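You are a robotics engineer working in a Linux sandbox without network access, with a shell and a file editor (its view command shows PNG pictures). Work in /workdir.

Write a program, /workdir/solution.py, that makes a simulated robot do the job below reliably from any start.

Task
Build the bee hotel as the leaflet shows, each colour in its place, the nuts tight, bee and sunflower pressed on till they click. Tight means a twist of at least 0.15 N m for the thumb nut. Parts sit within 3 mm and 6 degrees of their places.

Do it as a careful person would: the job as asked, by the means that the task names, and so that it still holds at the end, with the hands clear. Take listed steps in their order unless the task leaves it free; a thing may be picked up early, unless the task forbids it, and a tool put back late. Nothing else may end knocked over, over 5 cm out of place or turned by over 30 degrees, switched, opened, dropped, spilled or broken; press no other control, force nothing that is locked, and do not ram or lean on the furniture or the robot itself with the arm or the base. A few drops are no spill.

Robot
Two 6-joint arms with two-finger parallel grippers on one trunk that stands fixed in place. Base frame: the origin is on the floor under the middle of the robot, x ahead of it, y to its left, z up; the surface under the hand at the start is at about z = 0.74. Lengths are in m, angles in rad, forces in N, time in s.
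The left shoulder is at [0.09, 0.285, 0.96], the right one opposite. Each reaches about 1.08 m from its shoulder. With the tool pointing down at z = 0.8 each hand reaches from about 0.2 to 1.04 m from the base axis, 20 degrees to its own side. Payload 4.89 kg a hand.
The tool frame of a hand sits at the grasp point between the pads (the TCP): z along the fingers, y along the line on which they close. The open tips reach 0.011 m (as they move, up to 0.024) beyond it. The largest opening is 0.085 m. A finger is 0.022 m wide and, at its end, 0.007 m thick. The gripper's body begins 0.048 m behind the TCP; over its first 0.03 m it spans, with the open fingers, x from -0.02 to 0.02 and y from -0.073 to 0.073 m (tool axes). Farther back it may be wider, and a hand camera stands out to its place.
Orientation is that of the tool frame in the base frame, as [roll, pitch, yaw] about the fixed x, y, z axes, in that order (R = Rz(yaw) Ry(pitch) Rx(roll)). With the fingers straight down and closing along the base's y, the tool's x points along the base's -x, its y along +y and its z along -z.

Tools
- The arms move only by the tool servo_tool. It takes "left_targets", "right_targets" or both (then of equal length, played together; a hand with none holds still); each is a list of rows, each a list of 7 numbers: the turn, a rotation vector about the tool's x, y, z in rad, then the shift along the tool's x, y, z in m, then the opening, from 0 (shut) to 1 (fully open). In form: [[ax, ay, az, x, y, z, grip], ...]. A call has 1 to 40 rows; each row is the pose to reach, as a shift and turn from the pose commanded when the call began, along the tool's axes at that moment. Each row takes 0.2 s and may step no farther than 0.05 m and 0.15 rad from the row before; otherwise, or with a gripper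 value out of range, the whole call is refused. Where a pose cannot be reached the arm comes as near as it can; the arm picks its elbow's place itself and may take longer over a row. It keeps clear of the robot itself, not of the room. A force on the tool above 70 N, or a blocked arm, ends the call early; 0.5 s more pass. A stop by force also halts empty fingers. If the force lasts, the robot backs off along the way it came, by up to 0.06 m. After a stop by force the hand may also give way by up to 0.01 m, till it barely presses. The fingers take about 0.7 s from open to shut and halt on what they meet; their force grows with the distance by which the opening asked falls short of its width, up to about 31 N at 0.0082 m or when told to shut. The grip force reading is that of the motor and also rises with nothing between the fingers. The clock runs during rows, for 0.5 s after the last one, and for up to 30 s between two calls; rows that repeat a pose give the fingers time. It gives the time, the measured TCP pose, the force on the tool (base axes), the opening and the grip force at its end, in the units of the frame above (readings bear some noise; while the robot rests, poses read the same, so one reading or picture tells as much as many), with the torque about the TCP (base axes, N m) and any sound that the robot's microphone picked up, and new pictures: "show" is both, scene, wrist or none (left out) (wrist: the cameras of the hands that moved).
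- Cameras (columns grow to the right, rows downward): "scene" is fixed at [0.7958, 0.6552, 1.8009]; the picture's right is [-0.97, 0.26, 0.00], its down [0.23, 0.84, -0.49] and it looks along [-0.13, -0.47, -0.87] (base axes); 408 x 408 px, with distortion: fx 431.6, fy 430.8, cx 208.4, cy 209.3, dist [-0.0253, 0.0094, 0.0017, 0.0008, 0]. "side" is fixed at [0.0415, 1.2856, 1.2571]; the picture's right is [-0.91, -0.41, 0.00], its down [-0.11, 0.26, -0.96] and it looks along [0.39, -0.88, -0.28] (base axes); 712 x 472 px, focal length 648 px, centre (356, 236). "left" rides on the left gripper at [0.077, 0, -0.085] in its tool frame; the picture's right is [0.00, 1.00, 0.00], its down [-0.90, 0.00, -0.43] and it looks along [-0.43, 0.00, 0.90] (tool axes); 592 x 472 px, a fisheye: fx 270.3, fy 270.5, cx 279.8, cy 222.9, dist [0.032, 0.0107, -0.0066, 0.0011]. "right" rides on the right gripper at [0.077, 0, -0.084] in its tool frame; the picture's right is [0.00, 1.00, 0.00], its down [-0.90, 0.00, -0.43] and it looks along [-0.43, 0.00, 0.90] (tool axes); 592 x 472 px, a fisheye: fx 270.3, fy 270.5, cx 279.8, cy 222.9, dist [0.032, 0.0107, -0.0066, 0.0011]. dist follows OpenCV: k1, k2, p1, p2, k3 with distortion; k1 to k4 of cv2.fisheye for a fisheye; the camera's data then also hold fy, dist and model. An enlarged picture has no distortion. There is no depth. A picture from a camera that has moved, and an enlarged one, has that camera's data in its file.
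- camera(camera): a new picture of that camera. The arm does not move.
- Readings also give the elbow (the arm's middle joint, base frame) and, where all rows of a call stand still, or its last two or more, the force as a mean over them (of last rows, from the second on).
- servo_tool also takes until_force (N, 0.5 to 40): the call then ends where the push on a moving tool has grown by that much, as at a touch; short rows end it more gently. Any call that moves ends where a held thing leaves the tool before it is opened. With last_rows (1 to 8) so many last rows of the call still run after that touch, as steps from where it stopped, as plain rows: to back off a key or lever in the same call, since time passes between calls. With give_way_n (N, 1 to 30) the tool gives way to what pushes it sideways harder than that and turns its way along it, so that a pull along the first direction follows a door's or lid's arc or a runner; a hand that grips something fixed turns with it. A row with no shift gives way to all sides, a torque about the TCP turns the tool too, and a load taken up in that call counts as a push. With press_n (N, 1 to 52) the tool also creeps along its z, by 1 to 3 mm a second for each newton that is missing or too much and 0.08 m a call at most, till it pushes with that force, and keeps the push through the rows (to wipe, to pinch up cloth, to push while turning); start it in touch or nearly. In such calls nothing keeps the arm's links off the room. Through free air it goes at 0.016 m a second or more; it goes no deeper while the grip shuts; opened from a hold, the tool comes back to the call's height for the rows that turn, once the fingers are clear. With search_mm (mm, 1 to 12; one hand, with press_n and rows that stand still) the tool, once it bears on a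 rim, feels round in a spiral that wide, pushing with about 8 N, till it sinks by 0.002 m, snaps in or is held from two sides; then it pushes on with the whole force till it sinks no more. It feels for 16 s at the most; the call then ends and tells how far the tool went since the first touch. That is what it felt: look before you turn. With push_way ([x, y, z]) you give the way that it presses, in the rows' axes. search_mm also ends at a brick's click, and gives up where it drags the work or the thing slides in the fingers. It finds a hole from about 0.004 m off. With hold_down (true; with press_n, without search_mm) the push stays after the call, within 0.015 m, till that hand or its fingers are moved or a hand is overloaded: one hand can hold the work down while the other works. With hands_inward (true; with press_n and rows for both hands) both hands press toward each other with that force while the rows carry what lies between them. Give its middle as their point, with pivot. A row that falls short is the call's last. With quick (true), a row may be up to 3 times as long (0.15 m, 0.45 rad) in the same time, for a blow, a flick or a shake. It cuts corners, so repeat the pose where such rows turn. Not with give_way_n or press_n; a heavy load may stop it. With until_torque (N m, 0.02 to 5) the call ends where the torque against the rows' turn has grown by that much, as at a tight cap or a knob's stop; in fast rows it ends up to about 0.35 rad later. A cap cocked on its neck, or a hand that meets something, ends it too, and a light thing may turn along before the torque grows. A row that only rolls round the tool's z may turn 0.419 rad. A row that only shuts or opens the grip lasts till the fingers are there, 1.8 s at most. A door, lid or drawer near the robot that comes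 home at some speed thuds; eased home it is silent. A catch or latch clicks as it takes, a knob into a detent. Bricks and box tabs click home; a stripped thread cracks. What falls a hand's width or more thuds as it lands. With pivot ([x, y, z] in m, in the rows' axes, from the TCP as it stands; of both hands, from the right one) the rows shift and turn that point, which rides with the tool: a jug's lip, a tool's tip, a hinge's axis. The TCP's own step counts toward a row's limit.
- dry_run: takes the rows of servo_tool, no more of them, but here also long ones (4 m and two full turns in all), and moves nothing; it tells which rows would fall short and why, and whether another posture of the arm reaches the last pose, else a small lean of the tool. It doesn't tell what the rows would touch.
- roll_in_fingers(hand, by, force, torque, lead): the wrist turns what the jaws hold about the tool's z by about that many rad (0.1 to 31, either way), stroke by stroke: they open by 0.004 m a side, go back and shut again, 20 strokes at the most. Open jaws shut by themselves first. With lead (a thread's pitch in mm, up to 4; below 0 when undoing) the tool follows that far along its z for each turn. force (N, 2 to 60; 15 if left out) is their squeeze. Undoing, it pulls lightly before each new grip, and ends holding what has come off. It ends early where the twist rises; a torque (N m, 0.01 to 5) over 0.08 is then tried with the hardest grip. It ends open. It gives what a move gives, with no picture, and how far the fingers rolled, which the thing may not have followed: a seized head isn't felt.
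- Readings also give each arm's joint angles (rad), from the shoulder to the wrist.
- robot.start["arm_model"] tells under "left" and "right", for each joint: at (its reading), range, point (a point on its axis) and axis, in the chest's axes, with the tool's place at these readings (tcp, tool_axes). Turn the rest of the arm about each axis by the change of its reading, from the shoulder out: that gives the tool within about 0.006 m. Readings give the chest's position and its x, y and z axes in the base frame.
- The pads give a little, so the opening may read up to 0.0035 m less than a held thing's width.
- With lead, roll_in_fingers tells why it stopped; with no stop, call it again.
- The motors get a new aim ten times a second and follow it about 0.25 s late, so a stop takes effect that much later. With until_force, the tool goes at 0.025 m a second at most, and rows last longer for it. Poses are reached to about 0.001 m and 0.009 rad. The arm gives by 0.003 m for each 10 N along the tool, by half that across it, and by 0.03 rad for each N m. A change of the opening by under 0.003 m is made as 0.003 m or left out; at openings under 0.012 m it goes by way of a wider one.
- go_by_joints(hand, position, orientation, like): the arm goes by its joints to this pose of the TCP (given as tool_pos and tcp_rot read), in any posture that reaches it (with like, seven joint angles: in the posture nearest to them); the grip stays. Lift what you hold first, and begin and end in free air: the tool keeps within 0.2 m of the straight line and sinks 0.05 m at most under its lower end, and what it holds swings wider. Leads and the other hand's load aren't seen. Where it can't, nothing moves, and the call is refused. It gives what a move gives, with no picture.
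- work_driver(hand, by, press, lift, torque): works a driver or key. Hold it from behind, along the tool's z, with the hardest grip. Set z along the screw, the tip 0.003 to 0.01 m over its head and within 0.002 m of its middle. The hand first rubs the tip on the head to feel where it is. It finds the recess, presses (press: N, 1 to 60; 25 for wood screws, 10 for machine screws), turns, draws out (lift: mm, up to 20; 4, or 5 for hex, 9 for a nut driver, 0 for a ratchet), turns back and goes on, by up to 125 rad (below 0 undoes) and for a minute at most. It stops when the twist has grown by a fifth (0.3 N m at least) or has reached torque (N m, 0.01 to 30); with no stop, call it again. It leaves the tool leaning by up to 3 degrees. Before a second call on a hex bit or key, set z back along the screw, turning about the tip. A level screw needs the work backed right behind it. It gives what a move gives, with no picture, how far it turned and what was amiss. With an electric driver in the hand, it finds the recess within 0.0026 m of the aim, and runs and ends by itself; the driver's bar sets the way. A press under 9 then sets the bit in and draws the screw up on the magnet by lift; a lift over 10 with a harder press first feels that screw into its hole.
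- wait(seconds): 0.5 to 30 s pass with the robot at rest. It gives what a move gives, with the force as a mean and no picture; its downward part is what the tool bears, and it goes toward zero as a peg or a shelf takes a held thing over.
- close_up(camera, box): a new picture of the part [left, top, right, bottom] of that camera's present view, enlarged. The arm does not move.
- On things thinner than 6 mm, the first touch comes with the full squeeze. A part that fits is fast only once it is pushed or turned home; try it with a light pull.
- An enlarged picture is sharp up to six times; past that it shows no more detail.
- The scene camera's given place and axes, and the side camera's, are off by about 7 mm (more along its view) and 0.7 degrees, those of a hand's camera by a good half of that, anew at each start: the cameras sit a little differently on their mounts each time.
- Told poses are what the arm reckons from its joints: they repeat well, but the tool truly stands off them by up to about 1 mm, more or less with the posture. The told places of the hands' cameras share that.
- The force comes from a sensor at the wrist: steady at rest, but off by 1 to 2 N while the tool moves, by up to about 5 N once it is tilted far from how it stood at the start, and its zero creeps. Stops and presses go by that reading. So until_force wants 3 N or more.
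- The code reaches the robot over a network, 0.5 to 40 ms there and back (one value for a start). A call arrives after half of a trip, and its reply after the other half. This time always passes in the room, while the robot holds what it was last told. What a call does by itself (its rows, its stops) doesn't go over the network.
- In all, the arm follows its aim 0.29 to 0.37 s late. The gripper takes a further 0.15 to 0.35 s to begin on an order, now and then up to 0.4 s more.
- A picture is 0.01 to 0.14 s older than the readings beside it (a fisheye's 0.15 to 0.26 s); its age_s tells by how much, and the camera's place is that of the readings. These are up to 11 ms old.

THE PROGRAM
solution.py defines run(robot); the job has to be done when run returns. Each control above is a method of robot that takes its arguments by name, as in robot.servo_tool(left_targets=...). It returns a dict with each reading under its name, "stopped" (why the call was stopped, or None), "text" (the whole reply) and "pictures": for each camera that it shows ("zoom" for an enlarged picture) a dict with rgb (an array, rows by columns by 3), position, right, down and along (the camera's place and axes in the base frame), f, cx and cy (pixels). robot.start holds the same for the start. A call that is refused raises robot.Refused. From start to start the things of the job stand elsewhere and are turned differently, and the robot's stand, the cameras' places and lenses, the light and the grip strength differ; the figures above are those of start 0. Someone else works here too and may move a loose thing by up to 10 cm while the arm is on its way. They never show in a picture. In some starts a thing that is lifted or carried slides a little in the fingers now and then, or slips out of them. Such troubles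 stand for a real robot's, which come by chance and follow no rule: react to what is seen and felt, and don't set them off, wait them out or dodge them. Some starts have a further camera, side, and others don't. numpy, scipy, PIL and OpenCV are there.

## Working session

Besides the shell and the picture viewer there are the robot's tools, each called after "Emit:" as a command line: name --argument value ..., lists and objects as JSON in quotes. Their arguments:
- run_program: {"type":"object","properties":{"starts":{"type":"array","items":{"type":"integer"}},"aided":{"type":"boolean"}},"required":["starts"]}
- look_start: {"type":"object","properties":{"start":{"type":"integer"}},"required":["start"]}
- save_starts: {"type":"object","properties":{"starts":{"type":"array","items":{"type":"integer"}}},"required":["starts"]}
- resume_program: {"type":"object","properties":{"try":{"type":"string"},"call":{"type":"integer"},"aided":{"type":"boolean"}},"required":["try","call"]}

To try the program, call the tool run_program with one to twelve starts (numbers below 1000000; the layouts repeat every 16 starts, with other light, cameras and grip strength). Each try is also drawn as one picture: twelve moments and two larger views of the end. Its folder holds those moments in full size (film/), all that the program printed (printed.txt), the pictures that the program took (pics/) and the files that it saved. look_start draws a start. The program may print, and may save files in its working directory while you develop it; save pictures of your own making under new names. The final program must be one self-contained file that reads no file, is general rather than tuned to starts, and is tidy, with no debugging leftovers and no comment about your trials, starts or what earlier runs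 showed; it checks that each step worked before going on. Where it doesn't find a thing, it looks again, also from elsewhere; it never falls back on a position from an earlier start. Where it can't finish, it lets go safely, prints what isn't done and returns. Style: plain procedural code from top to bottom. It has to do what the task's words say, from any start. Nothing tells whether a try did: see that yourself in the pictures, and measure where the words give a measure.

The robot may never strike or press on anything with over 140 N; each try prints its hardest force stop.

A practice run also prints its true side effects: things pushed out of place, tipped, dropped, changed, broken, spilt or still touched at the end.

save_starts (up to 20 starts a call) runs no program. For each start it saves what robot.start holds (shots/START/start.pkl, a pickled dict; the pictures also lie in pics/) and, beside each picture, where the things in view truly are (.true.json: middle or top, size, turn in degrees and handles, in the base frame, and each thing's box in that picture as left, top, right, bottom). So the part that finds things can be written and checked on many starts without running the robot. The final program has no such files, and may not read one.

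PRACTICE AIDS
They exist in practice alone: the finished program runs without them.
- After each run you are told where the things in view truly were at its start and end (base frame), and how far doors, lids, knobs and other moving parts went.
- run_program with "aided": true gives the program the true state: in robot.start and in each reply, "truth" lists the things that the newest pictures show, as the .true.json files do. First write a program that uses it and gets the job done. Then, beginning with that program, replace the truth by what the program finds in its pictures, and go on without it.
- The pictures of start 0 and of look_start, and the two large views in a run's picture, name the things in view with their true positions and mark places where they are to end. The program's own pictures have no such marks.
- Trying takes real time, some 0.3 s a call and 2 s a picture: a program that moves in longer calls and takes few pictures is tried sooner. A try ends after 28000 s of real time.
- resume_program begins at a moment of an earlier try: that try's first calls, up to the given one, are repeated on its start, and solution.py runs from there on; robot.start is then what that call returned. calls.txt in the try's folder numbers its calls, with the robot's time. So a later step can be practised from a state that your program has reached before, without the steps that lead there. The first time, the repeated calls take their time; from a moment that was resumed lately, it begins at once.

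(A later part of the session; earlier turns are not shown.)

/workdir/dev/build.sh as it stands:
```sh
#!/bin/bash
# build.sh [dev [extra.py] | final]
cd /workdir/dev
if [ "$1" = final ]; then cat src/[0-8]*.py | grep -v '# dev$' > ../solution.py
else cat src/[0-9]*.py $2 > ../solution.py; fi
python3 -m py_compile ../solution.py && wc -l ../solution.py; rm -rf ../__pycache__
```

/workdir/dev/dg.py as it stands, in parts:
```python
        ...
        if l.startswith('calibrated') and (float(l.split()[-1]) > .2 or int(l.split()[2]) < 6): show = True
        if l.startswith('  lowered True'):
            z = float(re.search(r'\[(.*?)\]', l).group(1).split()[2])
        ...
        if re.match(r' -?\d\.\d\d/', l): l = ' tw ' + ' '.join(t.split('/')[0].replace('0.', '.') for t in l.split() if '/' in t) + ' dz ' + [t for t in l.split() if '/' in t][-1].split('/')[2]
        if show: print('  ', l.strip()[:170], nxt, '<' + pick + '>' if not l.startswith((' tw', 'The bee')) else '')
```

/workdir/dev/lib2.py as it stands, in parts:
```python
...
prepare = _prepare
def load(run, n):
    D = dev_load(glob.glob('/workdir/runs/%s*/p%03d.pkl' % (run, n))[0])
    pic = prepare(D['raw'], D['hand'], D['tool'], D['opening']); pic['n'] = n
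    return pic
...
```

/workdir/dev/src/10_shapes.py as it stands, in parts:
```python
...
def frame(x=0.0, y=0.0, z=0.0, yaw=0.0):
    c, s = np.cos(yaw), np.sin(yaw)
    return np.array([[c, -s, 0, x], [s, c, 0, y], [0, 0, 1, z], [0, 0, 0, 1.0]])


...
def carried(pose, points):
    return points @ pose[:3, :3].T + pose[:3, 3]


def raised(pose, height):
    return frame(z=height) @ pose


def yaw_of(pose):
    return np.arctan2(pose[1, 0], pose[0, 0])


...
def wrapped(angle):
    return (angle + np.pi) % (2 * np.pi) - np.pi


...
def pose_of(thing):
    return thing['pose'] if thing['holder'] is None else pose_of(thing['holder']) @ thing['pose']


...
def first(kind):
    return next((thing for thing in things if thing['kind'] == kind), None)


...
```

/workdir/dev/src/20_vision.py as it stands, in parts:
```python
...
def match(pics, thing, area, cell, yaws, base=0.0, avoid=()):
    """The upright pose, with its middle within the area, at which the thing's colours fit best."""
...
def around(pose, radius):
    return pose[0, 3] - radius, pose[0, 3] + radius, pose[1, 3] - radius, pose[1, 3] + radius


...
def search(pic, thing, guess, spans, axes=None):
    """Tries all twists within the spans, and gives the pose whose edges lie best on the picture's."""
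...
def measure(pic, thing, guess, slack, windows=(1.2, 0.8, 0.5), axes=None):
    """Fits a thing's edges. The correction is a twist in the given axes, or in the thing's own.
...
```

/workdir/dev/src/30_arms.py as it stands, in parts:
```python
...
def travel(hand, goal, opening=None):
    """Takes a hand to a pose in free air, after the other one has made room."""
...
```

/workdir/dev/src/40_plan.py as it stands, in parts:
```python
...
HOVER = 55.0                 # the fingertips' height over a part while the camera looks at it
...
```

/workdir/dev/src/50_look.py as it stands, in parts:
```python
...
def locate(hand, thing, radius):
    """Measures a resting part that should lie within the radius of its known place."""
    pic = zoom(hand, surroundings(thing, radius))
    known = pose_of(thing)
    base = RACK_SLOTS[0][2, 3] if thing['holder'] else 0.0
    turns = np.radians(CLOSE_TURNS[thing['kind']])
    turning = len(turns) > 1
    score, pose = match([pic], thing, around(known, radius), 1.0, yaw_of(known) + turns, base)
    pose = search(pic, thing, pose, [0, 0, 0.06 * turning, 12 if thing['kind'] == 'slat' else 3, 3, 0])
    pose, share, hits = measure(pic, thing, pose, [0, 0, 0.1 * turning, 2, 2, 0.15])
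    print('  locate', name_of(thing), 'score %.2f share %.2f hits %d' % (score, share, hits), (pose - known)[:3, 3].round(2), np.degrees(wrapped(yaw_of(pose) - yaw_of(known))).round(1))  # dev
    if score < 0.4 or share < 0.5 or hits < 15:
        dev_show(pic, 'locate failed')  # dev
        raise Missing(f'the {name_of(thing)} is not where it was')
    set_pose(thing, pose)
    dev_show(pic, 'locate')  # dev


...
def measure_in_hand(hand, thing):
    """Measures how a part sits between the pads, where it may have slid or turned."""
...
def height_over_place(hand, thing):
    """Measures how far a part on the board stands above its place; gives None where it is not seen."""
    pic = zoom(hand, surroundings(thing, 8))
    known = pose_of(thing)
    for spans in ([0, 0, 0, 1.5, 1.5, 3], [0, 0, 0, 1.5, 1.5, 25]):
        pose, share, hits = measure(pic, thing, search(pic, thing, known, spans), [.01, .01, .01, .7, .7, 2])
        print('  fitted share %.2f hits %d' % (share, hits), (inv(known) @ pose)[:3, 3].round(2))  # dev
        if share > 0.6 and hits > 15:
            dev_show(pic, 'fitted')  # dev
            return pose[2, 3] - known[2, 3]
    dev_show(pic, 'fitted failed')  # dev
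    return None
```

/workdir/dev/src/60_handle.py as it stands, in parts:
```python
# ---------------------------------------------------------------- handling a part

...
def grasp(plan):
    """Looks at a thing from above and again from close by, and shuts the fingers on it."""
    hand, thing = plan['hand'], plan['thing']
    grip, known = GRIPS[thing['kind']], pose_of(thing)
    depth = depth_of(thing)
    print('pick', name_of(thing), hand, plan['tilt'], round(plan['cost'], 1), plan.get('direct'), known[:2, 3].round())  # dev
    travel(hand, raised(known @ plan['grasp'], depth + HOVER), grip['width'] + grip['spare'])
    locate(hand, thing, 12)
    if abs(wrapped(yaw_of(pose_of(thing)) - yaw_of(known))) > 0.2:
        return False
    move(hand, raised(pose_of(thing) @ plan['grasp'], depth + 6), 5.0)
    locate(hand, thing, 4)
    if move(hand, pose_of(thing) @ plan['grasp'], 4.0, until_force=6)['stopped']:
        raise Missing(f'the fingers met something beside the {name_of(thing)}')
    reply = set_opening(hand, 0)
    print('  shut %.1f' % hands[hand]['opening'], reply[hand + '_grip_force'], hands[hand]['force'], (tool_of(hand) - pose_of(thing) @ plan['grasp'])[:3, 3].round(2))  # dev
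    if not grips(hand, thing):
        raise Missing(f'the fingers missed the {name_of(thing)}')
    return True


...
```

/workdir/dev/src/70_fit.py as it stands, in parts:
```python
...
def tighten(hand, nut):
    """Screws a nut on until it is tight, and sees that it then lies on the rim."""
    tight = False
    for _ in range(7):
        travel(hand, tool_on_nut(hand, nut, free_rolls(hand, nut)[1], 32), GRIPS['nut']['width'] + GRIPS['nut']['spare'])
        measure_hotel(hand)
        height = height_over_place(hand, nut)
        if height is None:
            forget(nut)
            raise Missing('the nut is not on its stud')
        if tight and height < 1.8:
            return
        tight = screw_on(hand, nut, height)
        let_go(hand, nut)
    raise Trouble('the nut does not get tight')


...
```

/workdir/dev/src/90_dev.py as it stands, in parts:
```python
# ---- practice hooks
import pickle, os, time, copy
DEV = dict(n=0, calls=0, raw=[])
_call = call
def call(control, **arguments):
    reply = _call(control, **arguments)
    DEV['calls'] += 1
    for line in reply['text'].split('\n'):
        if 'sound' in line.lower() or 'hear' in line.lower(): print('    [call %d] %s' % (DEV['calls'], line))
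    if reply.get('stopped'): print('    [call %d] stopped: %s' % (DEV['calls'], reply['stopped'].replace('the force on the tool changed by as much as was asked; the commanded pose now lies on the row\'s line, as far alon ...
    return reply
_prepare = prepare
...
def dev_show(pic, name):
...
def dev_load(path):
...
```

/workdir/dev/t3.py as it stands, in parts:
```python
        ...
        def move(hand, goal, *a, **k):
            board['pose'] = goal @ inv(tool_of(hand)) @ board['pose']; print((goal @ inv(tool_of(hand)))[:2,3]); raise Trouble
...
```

View /workdir/pics/s.png

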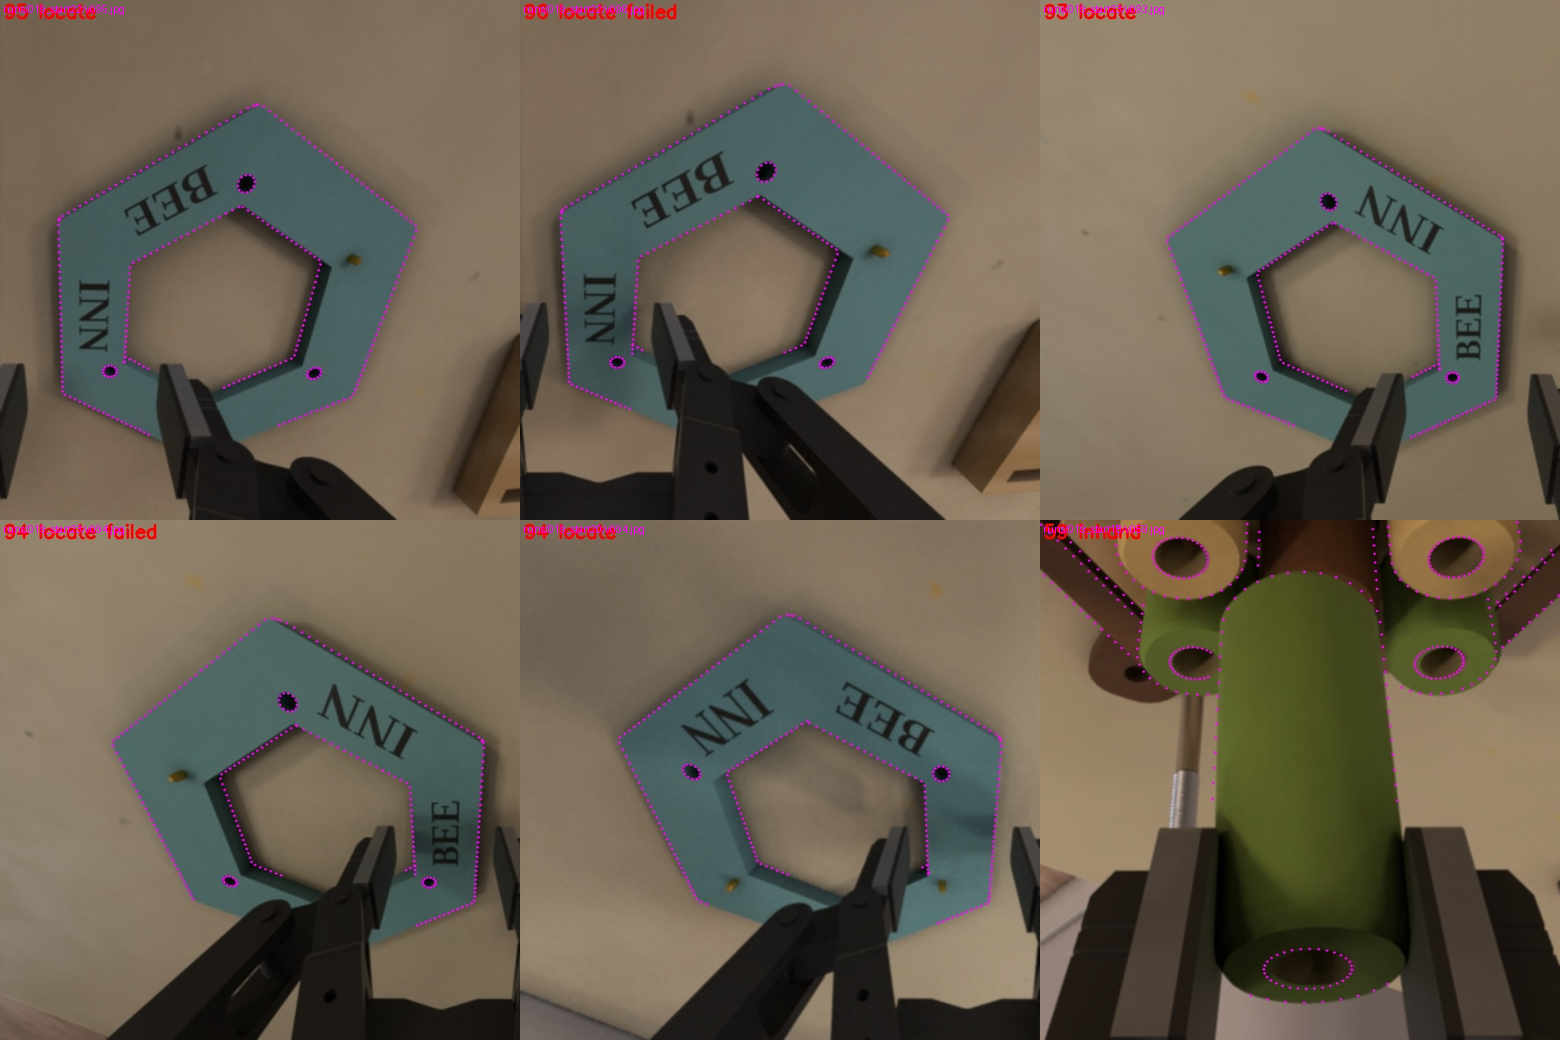

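```bash
cd /workdir; cat > dev/ih.py <<'EOF'
import sys, re, glob, numpy as np
np.set_printoptions(suppress=True, linewidth=200, precision=2)
A = {}
for d in sys.argv[1:]:
  for f in sorted(glob.glob('/workdir/runs/%s*/printed.txt' % d) + glob.glob('/workdir/runs/%s*/log.txt' % d)):
    L = open(f).read().split('\n'); pick = ''
    for i, l in enumerate(L):
        if l.startswith('pick'): pick = re.search('cane|slat|rim|nut|sunflower|bee|board', l).group(0); pl = l; firstm = True
        m = re.match(r'  in hand share ([\d.]+) hits (\d+) \[(.*?)\] \[(.*?)\]', l)
        if m:
            v = np.array([float(m.group(1))] + m.group(3).split() + m.group(4).split(), float); v[4:] *= 57.3
            if firstm: A.setdefault(pick, []).append(v)
            if abs(v[1:4]).max() > 1.6 or abs(v[4:]).max() > 2.5: print(f.split('/')[-2], pl[:32], firstm, v, L[i + 1].strip()[:8])
            firstm = False
for k, v in A.items(): v = np.array(v); print(k, len(v), 'med', np.median(v, 0), 'sd', v.std(0))
EOF
python3 dev/ih.py 016 019
```

```text
016_start1 pick beige cane left -0.15 3.1 T True [0.99 2.2  0.83 0.39 0.19 0.06 0.02] (v044 ca
016_start1 pick green cane left 0.0 3.0 Tru True [ 0.99  0.05  1.95 -0.66  0.68 -0.11 -0.02] (v059 ca
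016_start1 pick sunflower right 0.0 2.6 Tru True [ 0.97 -2.49  0.2   3.37 -0.02 -2.02  0.01] (v163 ca
016_start13 pick sunflower right 0.0 2.5 Tru True [ 1.   -1.9  -0.09  3.32  0.01 -2.4  -0.11] (v162 ca
019_start18 pick beige cane left 0.0 2.0 Tru True [ 0.96  0.53  1.76 -0.93  0.41 -0.32 -0.  ] (v044 ca
019_start18 pick green cane left 0.0 3.0 Tru True [ 0.96  1.3   1.62 -0.59  0.07 -0.01  0.01] (v049 ca
019_start18 pick green cane left 0.45 5.7 Tr True [ 0.73  2.23 -1.35 -3.05  0.34 -2.21 -0.35] (v059 ca
019_start18 pick yellow slat left 0.0 4.1 Tr True [ 0.88  1.94  1.8  -4.29  0.3  -0.02 -0.06] (v064 ca
019_start18 pick yellow slat left 0.0 3.8 Tr True [ 0.99  2.59 -0.09 -0.26  0.54 -0.37 -0.01] (v074 ca
019_start18 pick nut left 0.0 2.6 True [924. True [ 1.    1.65  0.12 -0.27 -0.    0.13  0.  ] (v118 ca
019_start19 pick green cane left 0.15 3.9 Tr True [ 0.97  3.29  1.   -1.91  0.42 -1.01 -0.14] (v059 ca
019_start19 pick nut left 0.0 2.5 True [808. True [ 1.    1.89 -1.31 -1.14 -0.01  0.6   0.  ] (v107 ca
019_start19 pick nut left 0.0 2.3 True [870. True [ 1.    1.69  1.49 -0.34  0.02  0.52 -0.  ] (v115 ca
019_start20 pick beige cane left 0.3 5.2 Tru True [ 0.97  1.18  1.12 -1.73  0.46 -1.35 -0.32] (v044 ca
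019_start20 pick green cane left 0.15 3.5 Tr True [ 0.99  1.66  0.29 -0.41  0.85 -0.63 -0.29] (v054 ca
019_start21 pick bee right 0.0 5.7 True [ 80 True [ 0.69  1.1   0.03 -1.85 -0.03  5.1  -0.01] in hand 
019_start21 pick bee right 0.0 5.7 True [ 80 False [  0.77  -2.18   0.12   6.46  -0.02 -21.17   0.02] (v132 ca
019_start21 pick bee right 0.0 5.7 True [ 80 False [ 0.69 -0.18 -0.15 -1.15  0.05  4.38 -0.03] in hand 
019_start21 pick bee right 0.0 5.7 True [ 80 False [ 0.69 -0.18 -0.15 -1.15  0.05  4.38 -0.03] (v134 ca
019_start21 pick bee right 0.0 5.7 True [ 80 False [ 0.79 -0.73 -0.12 -1.22  0.03  6.05 -0.11] (v138 ca
019_start22 pick brown cane left 0.15 3.1 Tr True [ 0.98  1.43  1.64  4.77  0.36 -0.15 -0.13] (v029 ca
019_start22 pick beige cane left 0.0 1.9 Tru True [ 0.96  2.93  0.62 -0.01 -0.29  0.13 -0.02] (v039 ca
019_start22 pick green cane left 0.0 3.0 Tru True [ 0.99  1.56  1.82  0.31 -0.13  0.01  0.01] (v054 ca
019_start22 pick white slat right 0.0 4.3 Tr True [ 0.99  0.7   0.17  5.23 -0.21 -0.95  0.05] (v086 ca
019_start22 pick nut left 0.0 2.4 True [810. True [ 1.    1.05  1.68  0.76 -0.01 -0.28  0.  ] (v124 ca
cane 56 med [ 0.99  0.26  0.22 -0.14  0.12 -0.19  0.  ] sd [0.05 0.91 0.77 0.95 0.31 0.47 0.13]
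slat 49 med [ 1.    0.4  -0.05 -0.08  0.01 -0.57 -0.02] sd [0.02 0.59 0.51 1.   0.16 0.33 0.09]
rim 8 med [ 0.89 -0.22 -0.15  0.27  0.01 -0.13  0.02] sd [0.06 0.2  0.26 0.24 0.1  0.15 0.19]
nut 31 med [ 1.    0.38  0.2  -0.37  0.    0.14  0.  ] sd [0.   0.67 0.63 0.49 0.02 0.31 0.  ]
sunflower 8 med [ 1.   -0.09  0.05  0.06  0.01  0.1   0.02] sd [0.01 0.96 0.19 1.56 0.01 1.03 0.07]
bee 8 med [ 0.86 -0.18  0.12  0.56  0.    0.47 -0.01] sd [0.08 0.51 0.12 0.95 0.05 2.14 0.09]
```

```bash
cd /workdir; grep -h -B3 -A22 'pick nut' runs/019_start23/printed.txt | tail -32 | grep -v '(v' | cut -c1-150; ls runs/019_start23 | grep -v '^[pv][0-9]' | grep -v state; head -c 600 runs/019_start23/calls.txt; ls runs/019_start23/pics | head -3;  ls runs/019_start23/pics | wc -l
```

```text
  locate nut score 1.00 share 0.97 hits 68 [ 0.04  0.21 -0.01] 0.0
  shut 25.7 32.7 [ 0.5 -0.5  0.4] [-0.19  0.05  0.19]
set down nut [623. 150. 740.]
  in hand share 1.00 hits 53 [-0.72  0.46  0.47] [-0.0003 -0.0037  0.0001]
  lowered False [0.3  0.44 4.37] [ 0.7 -0.7 -0.4]
    [call 497] stopped: stopped in row 5 (left hand): touch
  lowered True [-0.26 -0.26 -0.47] [ 0.6 -0.7  0.7]
pick nut right 0.0 2.2 True [623. 150.]
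  locate nut score 1.00 share 0.97 hits 68 [-2.22  0.16 -0.02] 0.0
  locate nut score 1.00 share 0.99 hits 69 [ 0.27 -0.07  0.  ] 0.0
  shut 26.0 33.1 [-0.1 -0.2  0.9] [-0.05  0.01 -0.  ]
  in hand share 1.00 hits 53 [ 0.68  0.11 -0.64] [-0.0001  0.0029  0.    ]
  hotel share 0.96 hits 323 [-0.46 -0.44  0.55] 0.14 [-0.004   0.0017]
  lowered False [ 0.29 -0.37 12.97] [0.1 0.  0.2]
    [call 512] stopped: stopped in row 8 (right hand): touch
  lowered True [-0.59 -0.32  5.87] [-0.1 -0.1  1.6]
  hotel share 0.88 hits 767 [-0.23  0.4  -0.54] -0.24 [-0.0009  0.0019]
  fitted share 0.81 hits 57 [-0.99  0.97  2.78]
  stroke 4.6 h 2.8 z 2.5 idle 0.01 -> roll -1.90 T 0.02 z 1.6 [-1.7 -3.7  6.6] 1195.2
  stroke 4.6 h 2.0 z 1.7 idle -0.01 -> roll -1.90 T 0.03 z 0.8 [-1.1 -0.4  6.5] 1206.6
  stroke 4.6 h 1.3 z 1.2 idle -0.01 -> roll -1.90 T 0.01 z 0.2 [-1.5 -1.   6. ] 1218.9
  stroke 4.6 h 0.6 z 0.9 idle -0.01 -> roll -1.90 T 0.02 z -0.0 [-1.3 -0.5  6.7] 1230.8
  stroke 4.6 h -0.2 z -0.0 idle -0.02 -> roll -1.90 T 0.01 z -0.7 [-1.2 -2.   8.2] 1243.4
  stroke 4.6 h -0.9 z 0.1 idle -0.02 -> roll -1.90 T 0.00 z -0.8 [-1.5 -0.1  6.1] 1256.4
calls.txt
film
film.png
pics
printed.txt
solution.py
1 2.5 s servo_tool
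2 5.2 s servo_tool
3 5.3 s camera
4 8.5 s servo_tool
5 8.5 s camera
6 11.7 s servo_tool
7 11.7 s camera
8 15.3 s servo_tool
9 15.4 s camera
10 18.4 s servo_tool
11 18.4 s camera
12 21.6 s servo_tool
13 21.7 s camera
14 23.7 s servo_tool
15 27.4 s servo_tool
16 27.5 s camera
17 30.7 s servo_tool
18 30.7 s camera
19 33.7 s servo_tool
20 33.7 s camera
21 37.5 s servo_tool
22 37.5 s camera
23 40.8 s servo_tool
24 40.8 s camera
25 44.0 s servo_tool
26 44.0 s camera
27 52.6 s servo_tool
28 52.6 s close_up
29 57.6 s servo_tool
30 57.7 s close_up
31 61.5 s servo_tool
32 61.5 s close000_left.json
000_left.png
000_right.json
340
```

```bash
cd /workdir; python3 - <<'EOF'
import pickle, numpy as np
np.set_printoptions(suppress=True, linewidth=200, precision=2)
for n in list(range(27,76)):
    D=pickle.load(open('runs/019_start18/p%03d.pkl'%n,'rb'))
    raw=D['raw']; p=np.r_[np.array(raw['position'])*1000,1]
    q=np.linalg.inv(D['tool'])@p
    held=[t for t in D['things'] if t['held_by']]
    print(n,D['hand'][0],q[:3],round(raw.get('age_s',0),2), 'open %.1f'%D['opening'], [(t['kind'],t['pose'][:3,3]) for t in held])
EOF
```

```text
27 l [ 76.66   1.25 -83.62] 0.17 open 38.1 []
28 l [ 76.84   1.14 -84.09] 0.18 open 38.1 []
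29 l [ 77.52   0.35 -83.93] 0.19 open 23.1 [('cane', array([ 0.2 , -0.  , 63.21]))]
30 l [ 77.52   0.35 -84.03] 0.18 open 23.1 [('cane', array([ 0.98,  1.  , 63.02]))]
31 l [ 78.01   0.59 -83.8 ] 0.18 open 30.4 []
32 l [ 77.52   1.06 -83.57] 0.18 open 37.1 []
33 l [ 77.16   0.85 -83.57] 0.17 open 37.1 []
34 l [ 77.68   0.26 -83.97] 0.2 open 22.4 [('cane', array([-0.04,  0.  , 63.07]))]
35 l [ 77.68   0.26 -83.97] 0.19 open 22.4 [('cane', array([ 0.46,  0.73, 62.67]))]
36 l [ 78.17  -0.08 -83.8 ] 0.18 open 29.7 []
37 r [ 76.67   0.31 -84.32] 0.24 open 37.4 []
38 r [ 76.7   -0.27 -84.03] 0.22 open 37.4 []
39 r [ 76.8   -0.05 -84.06] 0.24 open 22.7 [('cane', array([-7.03, -0.  , 64.66]))]
40 r [ 76.74   0.03 -84.07] 0.25 open 22.7 [('cane', array([-7.85,  0.23, 65.45]))]
41 r [ 76.53   0.06 -83.95] 0.25 open 29.7 []
42 l [ 77.     1.38 -83.79] 0.18 open 37.4 []
43 l [ 77.37   1.24 -83.64] 0.17 open 37.4 []
44 l [ 77.47   1.2  -83.92] 0.2 open 23.4 [('cane', array([ 0.71,  0.  , 62.65]))]
45 l [ 77.47   1.2  -84.02] 0.19 open 23.4 [('cane', array([ 1.  ,  1.45, 61.73]))]
46 l [ 77.25   0.95 -83.92] 0.19 open 30.4 []
47 l [ 75.91   0.98 -83.56] 0.17 open 37.1 []
48 l [ 76.03   0.44 -83.7 ] 0.18 open 37.1 []
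49 l [ 77.31   0.9  -83.91] 0.17 open 22.4 [('cane', array([-0.21, -0.  , 63.37]))]
50 l [ 77.35   0.99 -84.01] 0.19 open 22.4 [('cane', array([ 1.08,  1.57, 62.78]))]
51 l [ 77.38   1.07 -83.89] 0.17 open 29.7 []
52 l [ 77.12   1.08 -83.58] 0.2 open 37.4 []
53 l [ 76.81   1.16 -84.08] 0.2 open 37.4 []
54 l [ 75.82   0.81 -83.87] 0.2 open 22.4 [('cane', array([ 0.01,  0.  , 63.73]))]
55 l [ 75.82   0.81 -83.87] 0.2 open 22.4 [('cane', array([-0.83,  0.94, 63.58]))]
56 l [ 75.68   0.77 -83.85] 0.18 open 29.7 []
57 l [ 77.72   0.5  -83.94] 0.18 open 37.4 []
58 l [ 77.49   0.8  -84.17] 0.19 open 37.4 []
59 l [ 77.96  -0.95 -84.03] 0.19 open 23.4 [('cane', array([21.75,  0.  , 62.53]))]
60 l [ 77.96  -0.95 -84.03] 0.17 open 23.4 [('cane', array([22.26, -1.75, 60.29]))]
61 l [ 77.79  -0.81 -84.21] 0.19 open 30.4 []
62 l [ 76.06   0.77 -83.86] 0.2 open 20.3 []
63 l [ 75.87   0.99 -83.82] 0.18 open 20.3 []
64 l [ 76.81   1.34 -83.86] 0.17 open 10.1 [('slat', array([ 0.15, -0.  , 70.57]))]
65 l [ 76.81   1.34 -83.96] 0.18 open 10.1 [('slat', array([ 2.08,  1.53, 66.29]))]
66 l [ 76.65   1.1  -83.96] 0.17 open 16.8 []
67 l [ 77.49  -0.77 -83.9 ] 0.18 open 20.6 []
68 l [ 77.76  -0.93 -83.7 ] 0.17 open 20.6 []
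69 l [ 77.74   0.56 -83.89] 0.2 open 10.1 [('slat', array([-0.25,  0.  , 70.72]))]
70 l [ 77.74   0.56 -83.89] 0.2 open 10.1 [('slat', array([-0.54,  0.81, 69.93]))]
71 l [ 78.17   0.61 -83.83] 0.19 open 16.8 []
72 l [ 76.     0.87 -83.92] 0.2 open 20.6 []
73 l [ 76.2    0.74 -83.8 ] 0.2 open 20.6 []
74 l [ 77.88  -0.58 -83.9 ] 0.17 open 10.1 [('slat', array([-0.2 , -0.  , 70.68]))]
75 l [ 77.88  -0.58 -83.9 ] 0.18 open 10.1 [('slat', array([ 2.05, -0.58, 70.41]))]
```

```bash
cd /workdir/dev; python3 - <<'EOF'
p='src/50_look.py'; s=open(p).read()
old=s[s.index("    score, pose = match([pic], thing, around(known, radius), 1.0"):s.index("    print('  locate', name_of")]
new='''    score, pose = match([pic], thing, around(known, radius), 1.0, yaw_of(known) + turns, base)
    guesses = [pose, known] + [pose @ frame(yaw=np.pi)] * (thing['kind'] == 'bee')
    spans = [0, 0, 0.06 * turning, 12 if thing['kind'] == 'slat' else 3, 3, 0]
    fits = [measure(pic, thing, search(pic, thing, guess, spans), [0, 0, 0.1 * turning, 2, 2, 0.15]) for guess in guesses]
    pose, share, hits = max(fits, key=lambda one: one[1])
    print('  shares', np.round([one[1] for one in fits], 2), end='')  # dev
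'''
s=s.replace(old,new)
old=s[s.index("    for spans in ([0, 0, 0, 1.5, 1.5, 3], [0, 0, 0, 1.5, 1.5, 25]):"):s.index("# ---------------------------------------------------------------- handling") if "handling" in s else len(s)]
new='''    fits = [measure(pic, thing, search(pic, thing, known, [0, 0, 0, 1.5, 1.5, rise]), [.01, .01, .01, .7, .7, 2])
            for rise in (3, 25)]
    pose, share, hits = max(fits, key=lambda one: one[1])
    print('  fitted share %.2f hits %d' % (share, hits), (inv(known) @ pose)[:3, 3].round(2), np.round([one[1] for one in fits], 2))  # dev
    dev_show(pic, 'fitted')  # dev
    return pose[2, 3] - known[2, 3] if share > 0.6 and hits > 15 else None


'''
s=s.replace(old,new)
open(p,'w').write(s)
p='src/60_handle.py'; s=open(p).read()
old=s[s.index("    locate(hand, thing, 12)\n"):s.index("    if move(hand, pose_of(thing) @ plan['grasp'], 4.0")]
new='''    for radius in (12, 4):
        locate(hand, thing, radius)
        if abs(wrapped(yaw_of(pose_of(thing)) - yaw_of(known))) > 0.35:
            return False
        if radius == 12:
            move(hand, raised(pose_of(thing) @ plan['grasp'], depth + 6), 5.0)
'''
s=s.replace(old,new)
s=s.replace('''    travel(hand, raised(known @ plan['grasp'], depth + HOVER), grip['width'] + grip['spare'])
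    for radius in (12, 4):
        locate(hand, thing, radius)
        if abs(wrapped(yaw_of(pose_of(thing)) - yaw_of(known))) > 0.35:
            return False
        if radius == 12:
            move(hand, raised(pose_of(thing) @ plan['grasp'], depth + 6), 5.0)
''','''    travel(hand, raised(known @ plan['grasp'], depth + HOVER), grip['width'] + grip['spare'])
    for height, radius in ((HOVER, 12), (6, 4)):
        if height < HOVER:
            move(hand, raised(pose_of(thing) @ plan['grasp'], depth + height), 5.0)
        locate(hand, thing, radius)
        if abs(wrapped(yaw_of(pose_of(thing)) - yaw_of(known))) > 0.2:
            return False
''')
open(p,'w').write(s)
p='src/90_dev.py'; s=open(p).read()
s=s.replace("import pickle, os, time, copy\n","""import pickle, os, time, copy, builtins
def print(*a, **k):
    with open('log.txt', 'a') as f: builtins.print(*a, file=f, **k)
""")
s=s.replace("""'touch')))
    return reply""","""'touch').replace('the torque grew by the amount asked; the commanded pose is now the measured one', 'twist at')))
    return reply""")
open(p,'w').write(s)
p='dg.py'; s=open(p).read()
s=s.replace("glob.glob('/workdir/runs/%s*/printed.txt' % d)","glob.glob('/workdir/runs/%s*/log.txt' % d)")
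s=s.replace("        if l.startswith('  lowered True'):","        if l.startswith('  twists') and (len(l.split()) > 9): show = True\n        if l.startswith('  lowered True') and not re.search('bee|sunflower', pick):")
s=s.replace("        if show: print(","        m = re.match(r'  in hand share ([\\d.]+) hits (\\d+) \\[(.*?)\\] \\[(.*?)\\]', l)\n        if m and (abs(np.array(m.group(3).split(), float)).max() > 3.5 or abs(np.array(m.group(4).split(), float)).max() > .06): show = True\n        if show: print(")
open(p,'w').write(s)
EOF
tail -22 src/50_look.py; cat lib2.py | head -40
```

```text
        change = inv(axes) @ pose @ inv(pose_of(thing)) @ axes  # dev
        print('  in hand share %.2f hits %d' % (share, hits), change[:3, 3].round(2), Rotation.from_matrix(change[:3, :3]).as_rotvec().round(4))  # dev
        if share > 0.7 and hits > 15:
            set_pose(thing, pose)
            dev_show(pic, 'inhand')  # dev
            return True
    dev_show(pic, 'inhand failed')  # dev
    return False


def height_over_place(hand, thing):
    """Measures how far a part on the board stands above its place; gives None where it is not seen."""
    pic = zoom(hand, surroundings(thing, 8))
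    known = pose_of(thing)
    fits = [measure(pic, thing, search(pic, thing, known, [0, 0, 0, 1.5, 1.5, rise]), [.01, .01, .01, .7, .7, 2])
            for rise in (3, 25)]
    pose, share, hits = max(fits, key=lambda one: one[1])
    print('  fitted share %.2f hits %d' % (share, hits), (inv(known) @ pose)[:3, 3].round(2), np.round([one[1] for one in fits], 2))  # dev
    dev_show(pic, 'fitted')  # dev
    return pose[2, 3] - known[2, 3] if share > 0.6 and hits > 15 else None


import glob
for _f in sorted(glob.glob('/workdir/dev/src/[0-9]*.py')): exec(compile(open(_f).read(), _f, 'exec'))
prepare = _prepare
def load(run, n):
    D = dev_load(glob.glob('/workdir/runs/%s*/p%03d.pkl' % (run, n))[0])
    pic = prepare(D['raw'], D['hand'], D['tool'], D['opening']); pic['n'] = n
    return pic
def change_in(axes, a, b):
    c = inv(axes) @ b @ inv(a) @ axes
    return np.r_[Rotation.from_matrix(c[:3, :3]).as_rotvec().round(3), c[:3, 3].round(2)]
```

```bash
cd /workdir/dev; cat > reg.py <<'EOF'
import sys, re, time
exec(open('/workdir/dev/lib2.py').read())
print = builtins.print
dev_show = lambda *a: None
mode, pat, kinds = sys.argv[1], sys.argv[2], sys.argv[3]
for f in sorted(glob.glob('/workdir/runs/%s*/printed.txt' % pat) + glob.glob('/workdir/runs/%s*/log.txt' % pat)):
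    run_ = f.split('/')[-2]; L = open(f).read().split('\n'); kind = None
    for i, l in enumerate(L):
        if l.startswith('pick'): kind = re.search('cane|slat|rim|nut|sunflower|bee|board', l).group(0)
        if (' ' + mode + ' ') in l and 'share' in l and '(v' in L[i + 1] and re.match(kinds, kind):
            n = int(re.search(r'v(\d+)', L[i + 1]).group(1)); pic = load(run_ + '/', n) if False else None
            D = dev_load('/workdir/runs/%s/p%03d.pkl' % (run_, n)); pic = prepare(D['raw'], D['hand'], D['tool'], D['opening'])
            zoom = lambda *a: pic
            tip = carried(D['tool'], np.array([0, 0, 50.]))
            cands = [t for t in things if t['kind'] == kind and not t['done']]
            if mode == 'fitted': cands = [t for t in cands if t['holder'] is first('board')]
            thing = min(cands, key=lambda t: norm(pose_of(t)[:2, 3] - tip[:2]))
            print(run_[4:], n, end=' '); t0 = time.process_time()
            try:
                if mode == 'locate': locate(D['hand'], thing, 12 if '(v' not in L[i - 1] else 4)
                elif mode == 'fitted': height_over_place(D['hand'], thing)
                else: measure_in_hand(D['hand'], thing)
            except Trouble as e: print('   ', e)
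            if time.process_time() - t0 > 5: print('     slow %.1f' % (time.process_time() - t0))
EOF
python3 reg.py locate 019 'bee|rim' | cut -c1-130; python3 reg.py fitted 019_start2[13] 'nut|bee|rim' | cut -c1-130
```

```text
start18 94   shares [0.9  0.79]  locate rim score 0.80 share 0.90 hits 246 [ 2.62 -2.14  0.71] -59.9
start18 95   shares [0.9 0.9]  locate rim score 0.80 share 0.90 hits 249 [0.08 0.19 0.12] 0.0
start18 96   shares [0.9 0.9]  locate rim score 0.65 share 0.90 hits 217 [-0.34 -0.28  0.1 ] 0.0
start18 134   shares [0.89 0.89 0.57]  locate bee score 0.97 share 0.89 hits 71 [-0.39  2.75  0.01] 11.1
start18 135   shares [0.84 0.84 0.45]  locate bee score 0.89 share 0.84 hits 67 [ 0.28 -0.02 -0.02] -0.5
start19 92   shares [0.86 0.86]  locate rim score 0.80 share 0.86 hits 237 [ 1.85 -0.86 -0.25] -0.6
start19 93   shares [0.87 0.87]  locate rim score 0.62 share 0.87 hits 211 [-0.01 -0.03  0.01] -0.0
start19 129   shares [0.91 0.9  0.56]  locate bee score 0.98 share 0.91 hits 73 [-0.61  1.48 -0.25] -2.8
start19 130   shares [0.85 0.85 0.4 ]  locate bee score 0.90 share 0.85 hits 68 [ 0.12 -0.42 -0.02] -0.0
start20 92   shares [0.68 0.74]  locate rim score 0.80 share 0.74 hits 214 [ 2.83 -0.69  1.34] -1.2
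start20 93   shares [0.69 0.67]  locate rim score 0.81 share 0.69 hits 192 [-0.34 -0.01  0.3 ] -0.0
start20 94   shares [0.7  0.65]  locate rim score 0.67 share 0.70 hits 170 [0.21 0.04 0.01] 0.0
start20 130   shares [0.91 0.9  0.56]  locate bee score 0.99 share 0.91 hits 73 [2.26 1.22 1.16] 3.1
start20 131   shares [0.84 0.82 0.57]  locate bee score 0.93 share 0.84 hits 67 [-0.04 -0.31 -0.02] -0.2
start21 94   shares [0.88 0.88]  locate rim score 0.79 share 0.88 hits 243 [ 2.   -1.15  0.82] -0.1
start21 95   shares [0.8 0.8]  locate rim score 0.81 share 0.80 hits 220 [ 0.11  0.08 -0.21] 0.0
start21 96   shares [0.81 0.8 ]  locate rim score 0.66 share 0.81 hits 196 [-0.21 -0.   -0.13] 0.0
start21 130   shares [0.88 0.88 0.49]  locate bee score 0.92 share 0.88 hits 70 [0.98 0.2  0.54] 10.7
start21 131   shares [0.64 0.84 0.85]  locate bee score 0.79 share 0.85 hits 68 [-0.06 -0.06 -0.03] -1.0
start22 94   shares [0.7  0.65]  locate rim score 0.80 share 0.70 hits 194 [ 0.18 -3.11  0.21] -59.7
start22 95   shares [0.81 0.77]  locate rim score 0.80 share 0.81 hits 232 [-0.29  0.6   0.03] -0.0
start22 96   shares [0.38 0.76]  locate rim score 0.67 share 0.76 hits 191 [-0.13 -0.24  0.15] 0.0
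start22 109   shares [0.77 0.77]  locate rim score 0.80 share 0.77 hits 221 [-0.01 -2.12  0.26] -0.0
start22 110   shares [0.76 0.76]  locate rim score 0.67 share 0.76 hits 190 [-0.04 -0.01  0.03] 0.0
start22 149   shares [0.91 0.91 0.48]  locate bee score 0.98 share 0.91 hits 73 [ 1.04 -0.88 -0.29] 8.9
start22 150   shares [0.85 0.82 0.49]  locate bee score 0.91 share 0.85 hits 68 [ 0.05 -0.28 -0.01] 0.6
start23 92   shares [0.77 0.7 ]  locate rim score 0.80 share 0.77 hits 211 [ 2.91 -1.34  0.3 ] 60.7
start23 93   shares [0.83 0.83]  locate rim score 0.81 share 0.83 hits 239 [ 0.24 -0.09 -0.21] 0.0
start23 94   shares [0.46 0.82]  locate rim score 0.69 share 0.82 hits 210 [0.   0.14 0.07] -0.0
start23 107   shares [0.81 0.81]  locate rim score 0.82 share 0.81 hits 234 [ 1.86 -1.91  0.2 ] -0.0
start23 108   shares [0.48 0.81]  locate rim score 0.69 share 0.81 hits 206 [-0.02 -0.13 -0.04] -0.0
start23 121   shares [0.83 0.83]  locate rim score 0.81 share 0.83 hits 238 [ 2.07 -2.11  0.11] -0.0
start23 122   shares [0.82 0.81]  locate rim score 0.69 share 0.82 hits 208 [0.03 0.18 0.15] 0.0
start23 164   shares [0.94 0.94 0.54]  locate bee score 0.98 share 0.94 hits 75 [ 1.34 -1.44 -0.05] 7.7
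start23 165   shares [0.88 0.88 0.54]  locate bee score 0.88 share 0.88 hits 70 [ 0.03 -0.   -0.02] -0.2
start21 99   fitted share 0.86 hits 210 [ 0.2  -0.03  0.12] [0.86 0.86]
start21 105   fitted share 0.94 hits 66 [ 0.14 -0.55  5.73] [0.9  0.94]
start21 107   fitted share 0.93 hits 65 [ 0.14 -0.42  0.18] [0.93 0.93]
start21 113   fitted share 0.96 hits 67 [-0.06 -0.58  6.2 ] [0.93 0.96]
start21 115   fitted share 0.94 hits 66 [-0.13 -0.62  0.51] [0.94 0.94]
start21 121   fitted share 0.96 hits 67 [-0.   -0.16  5.6 ] [0.94 0.96]
start21 123   fitted share 0.96 hits 67 [-0.01 -0.04 -0.59] [0.96 0.96]
start21 140   fitted share 0.85 hits 28 [-0.49  0.89  1.72] [0.83 0.85]
start23 125   fitted share 0.71 hits 173 [-0.31  0.01  0.34] [0.71 0.71]
start23 134   fitted share 0.91 hits 64 [-0.61  0.7   3.39] [0.91 0.91]
start23 136   fitted share 0.91 hits 64 [-0.3  -0.79  0.37] [0.91 0.91]
start23 142   fitted share 0.94 hits 66 [0.36 0.21 5.39] [0.91 0.94]
start23 144   fitted share 0.96 hits 67 [ 0.44 -0.   -0.21] [0.96 0.96]
start23 153   fitted share 0.90 hits 63 [ 0.05 -0.38  5.59] [0.81 0.9 ]
start23 155   fitted share 0.94 hits 66 [-0.08 -0.3  -0.4 ] [0.94 0.94]
start23 168   fitted share 0.79 hits 52 [ 0.63 -0.11  0.32] [0.79 0.79]
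```

```bash
cd /workdir/dev; python3 - <<'EOF'
p='src/50_look.py'; s=open(p).read()
s=s.replace("guesses = [pose, known] + [","guesses = [pose, frame(*known[:2, 3], pose[2, 3], yaw_of(pose))] + [")
open(p,'w').write(s)
p='src/70_fit.py'; s=open(p).read()
s=s.replace("if tight and height < 1.8:","if tight and height < 2.5:")
open(p,'w').write(s)
EOF
python3 reg.py locate 019_start2[0-3] 'bee|rim' | cut -c1-130 | awk 'NR<8 || /131|96|94|108/';  python3 reg.py locate 019_start2[0] 'slat|cane|nut|sunflower' | cut -c1-130 | awk 'NR%3==0'; ./build.sh dev
```

```text
start20 92   shares [0.68 0.69]  locate rim score 0.80 share 0.69 hits 190 [ 2.79 -0.69  1.5 ] -61.3
start20 93   shares [0.69 0.69]  locate rim score 0.81 share 0.69 hits 193 [-0.34 -0.01  0.3 ] -0.0
start20 94   shares [0.7  0.69]  locate rim score 0.67 share 0.70 hits 170 [0.21 0.04 0.01] 0.0
start20 130   shares [0.91 0.91 0.56]  locate bee score 0.99 share 0.91 hits 73 [2.26 1.22 1.16] 3.1
start20 131   shares [0.84 0.82 0.57]  locate bee score 0.93 share 0.84 hits 67 [-0.04 -0.31 -0.02] -0.2
start21 94   shares [0.88 0.88]  locate rim score 0.79 share 0.88 hits 242 [ 1.99 -1.12  0.89] 119.9
start21 95   shares [0.8 0.8]  locate rim score 0.81 share 0.80 hits 219 [ 0.09  0.08 -0.25] 0.0
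start21 96   shares [0.81 0.8 ]  locate rim score 0.66 share 0.81 hits 196 [-0.21 -0.   -0.13] 0.0
start21 131   shares [0.64 0.61 0.85]  locate bee score 0.79 share 0.85 hits 68 [-0.06 -0.06 -0.03] -1.0
start22 94   shares [0.7 0.7]  locate rim score 0.80 share 0.70 hits 194 [ 0.18 -3.11  0.21] -59.7
start22 96   shares [0.38 0.76]  locate rim score 0.67 share 0.76 hits 193 [-0.13 -0.22  0.09] 0.0
start23 94   shares [0.46 0.82]  locate rim score 0.69 share 0.82 hits 209 [0.   0.15 0.06] -0.0
start23 108   shares [0.48 0.81]  locate rim score 0.69 share 0.81 hits 206 [-0.02 -0.12 -0.06] -0.0
start23 164   shares [0.94 0.94 0.54]  locate bee score 0.98 share 0.94 hits 75 [ 1.34 -1.44 -0.05] 7.7
start20 32   shares [1. 1.]  locate beige cane score 0.87 share 1.00 hits 106 [ 1.38 -0.2   1.16] 0.0
start20 38   shares [0.97 0.97]  locate beige cane score 0.79 share 0.97 hits 103 [ 0.13 -0.19  0.08] 0.0
start20 47   shares [1. 1.]  locate green cane score 0.87 share 1.00 hits 106 [2.15 0.39 1.14] 0.0
start20 53   shares [1. 1.]  locate green cane score 0.89 share 1.00 hits 106 [0.09 0.07 0.05] 0.0
start20 62   shares [0.98 0.98]  locate yellow slat score 1.00 share 0.98 hits 98 [ 2.28 -1.57  1.19] 2.6
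start20 68   shares [0.97 0.97]  locate yellow slat score 0.98 share 0.97 hits 97 [-0.16  0.09  0.02] -0.0
start20 77   shares [1. 1.]  locate white slat score 1.00 share 1.00 hits 73 [2.66 1.38 1.17] 0.2
start20 83   shares [0.99 0.99]  locate white slat score 0.98 share 0.99 hits 99 [0.35 0.11 0.02] -0.0
start20 98   shares [1. 1.]  locate nut score 1.00 share 1.00 hits 70 [0.27 0.76 1.21] 0.0
start20 107   shares [0.97 0.97]  locate nut score 1.00 share 0.97 hits 68 [-0.18  0.12 -0.  ] 0.0
start20 117   shares [0.97 0.99]  locate nut score 1.00 share 0.99 hits 69 [-0.45 -0.29  1.21] 0.0
start20 126   shares [0.95 0.95]  locate sunflower score 0.92 share 0.95 hits 77 [-0.19 -0.2   0.01] -0.1
1549 ../solution.py
```

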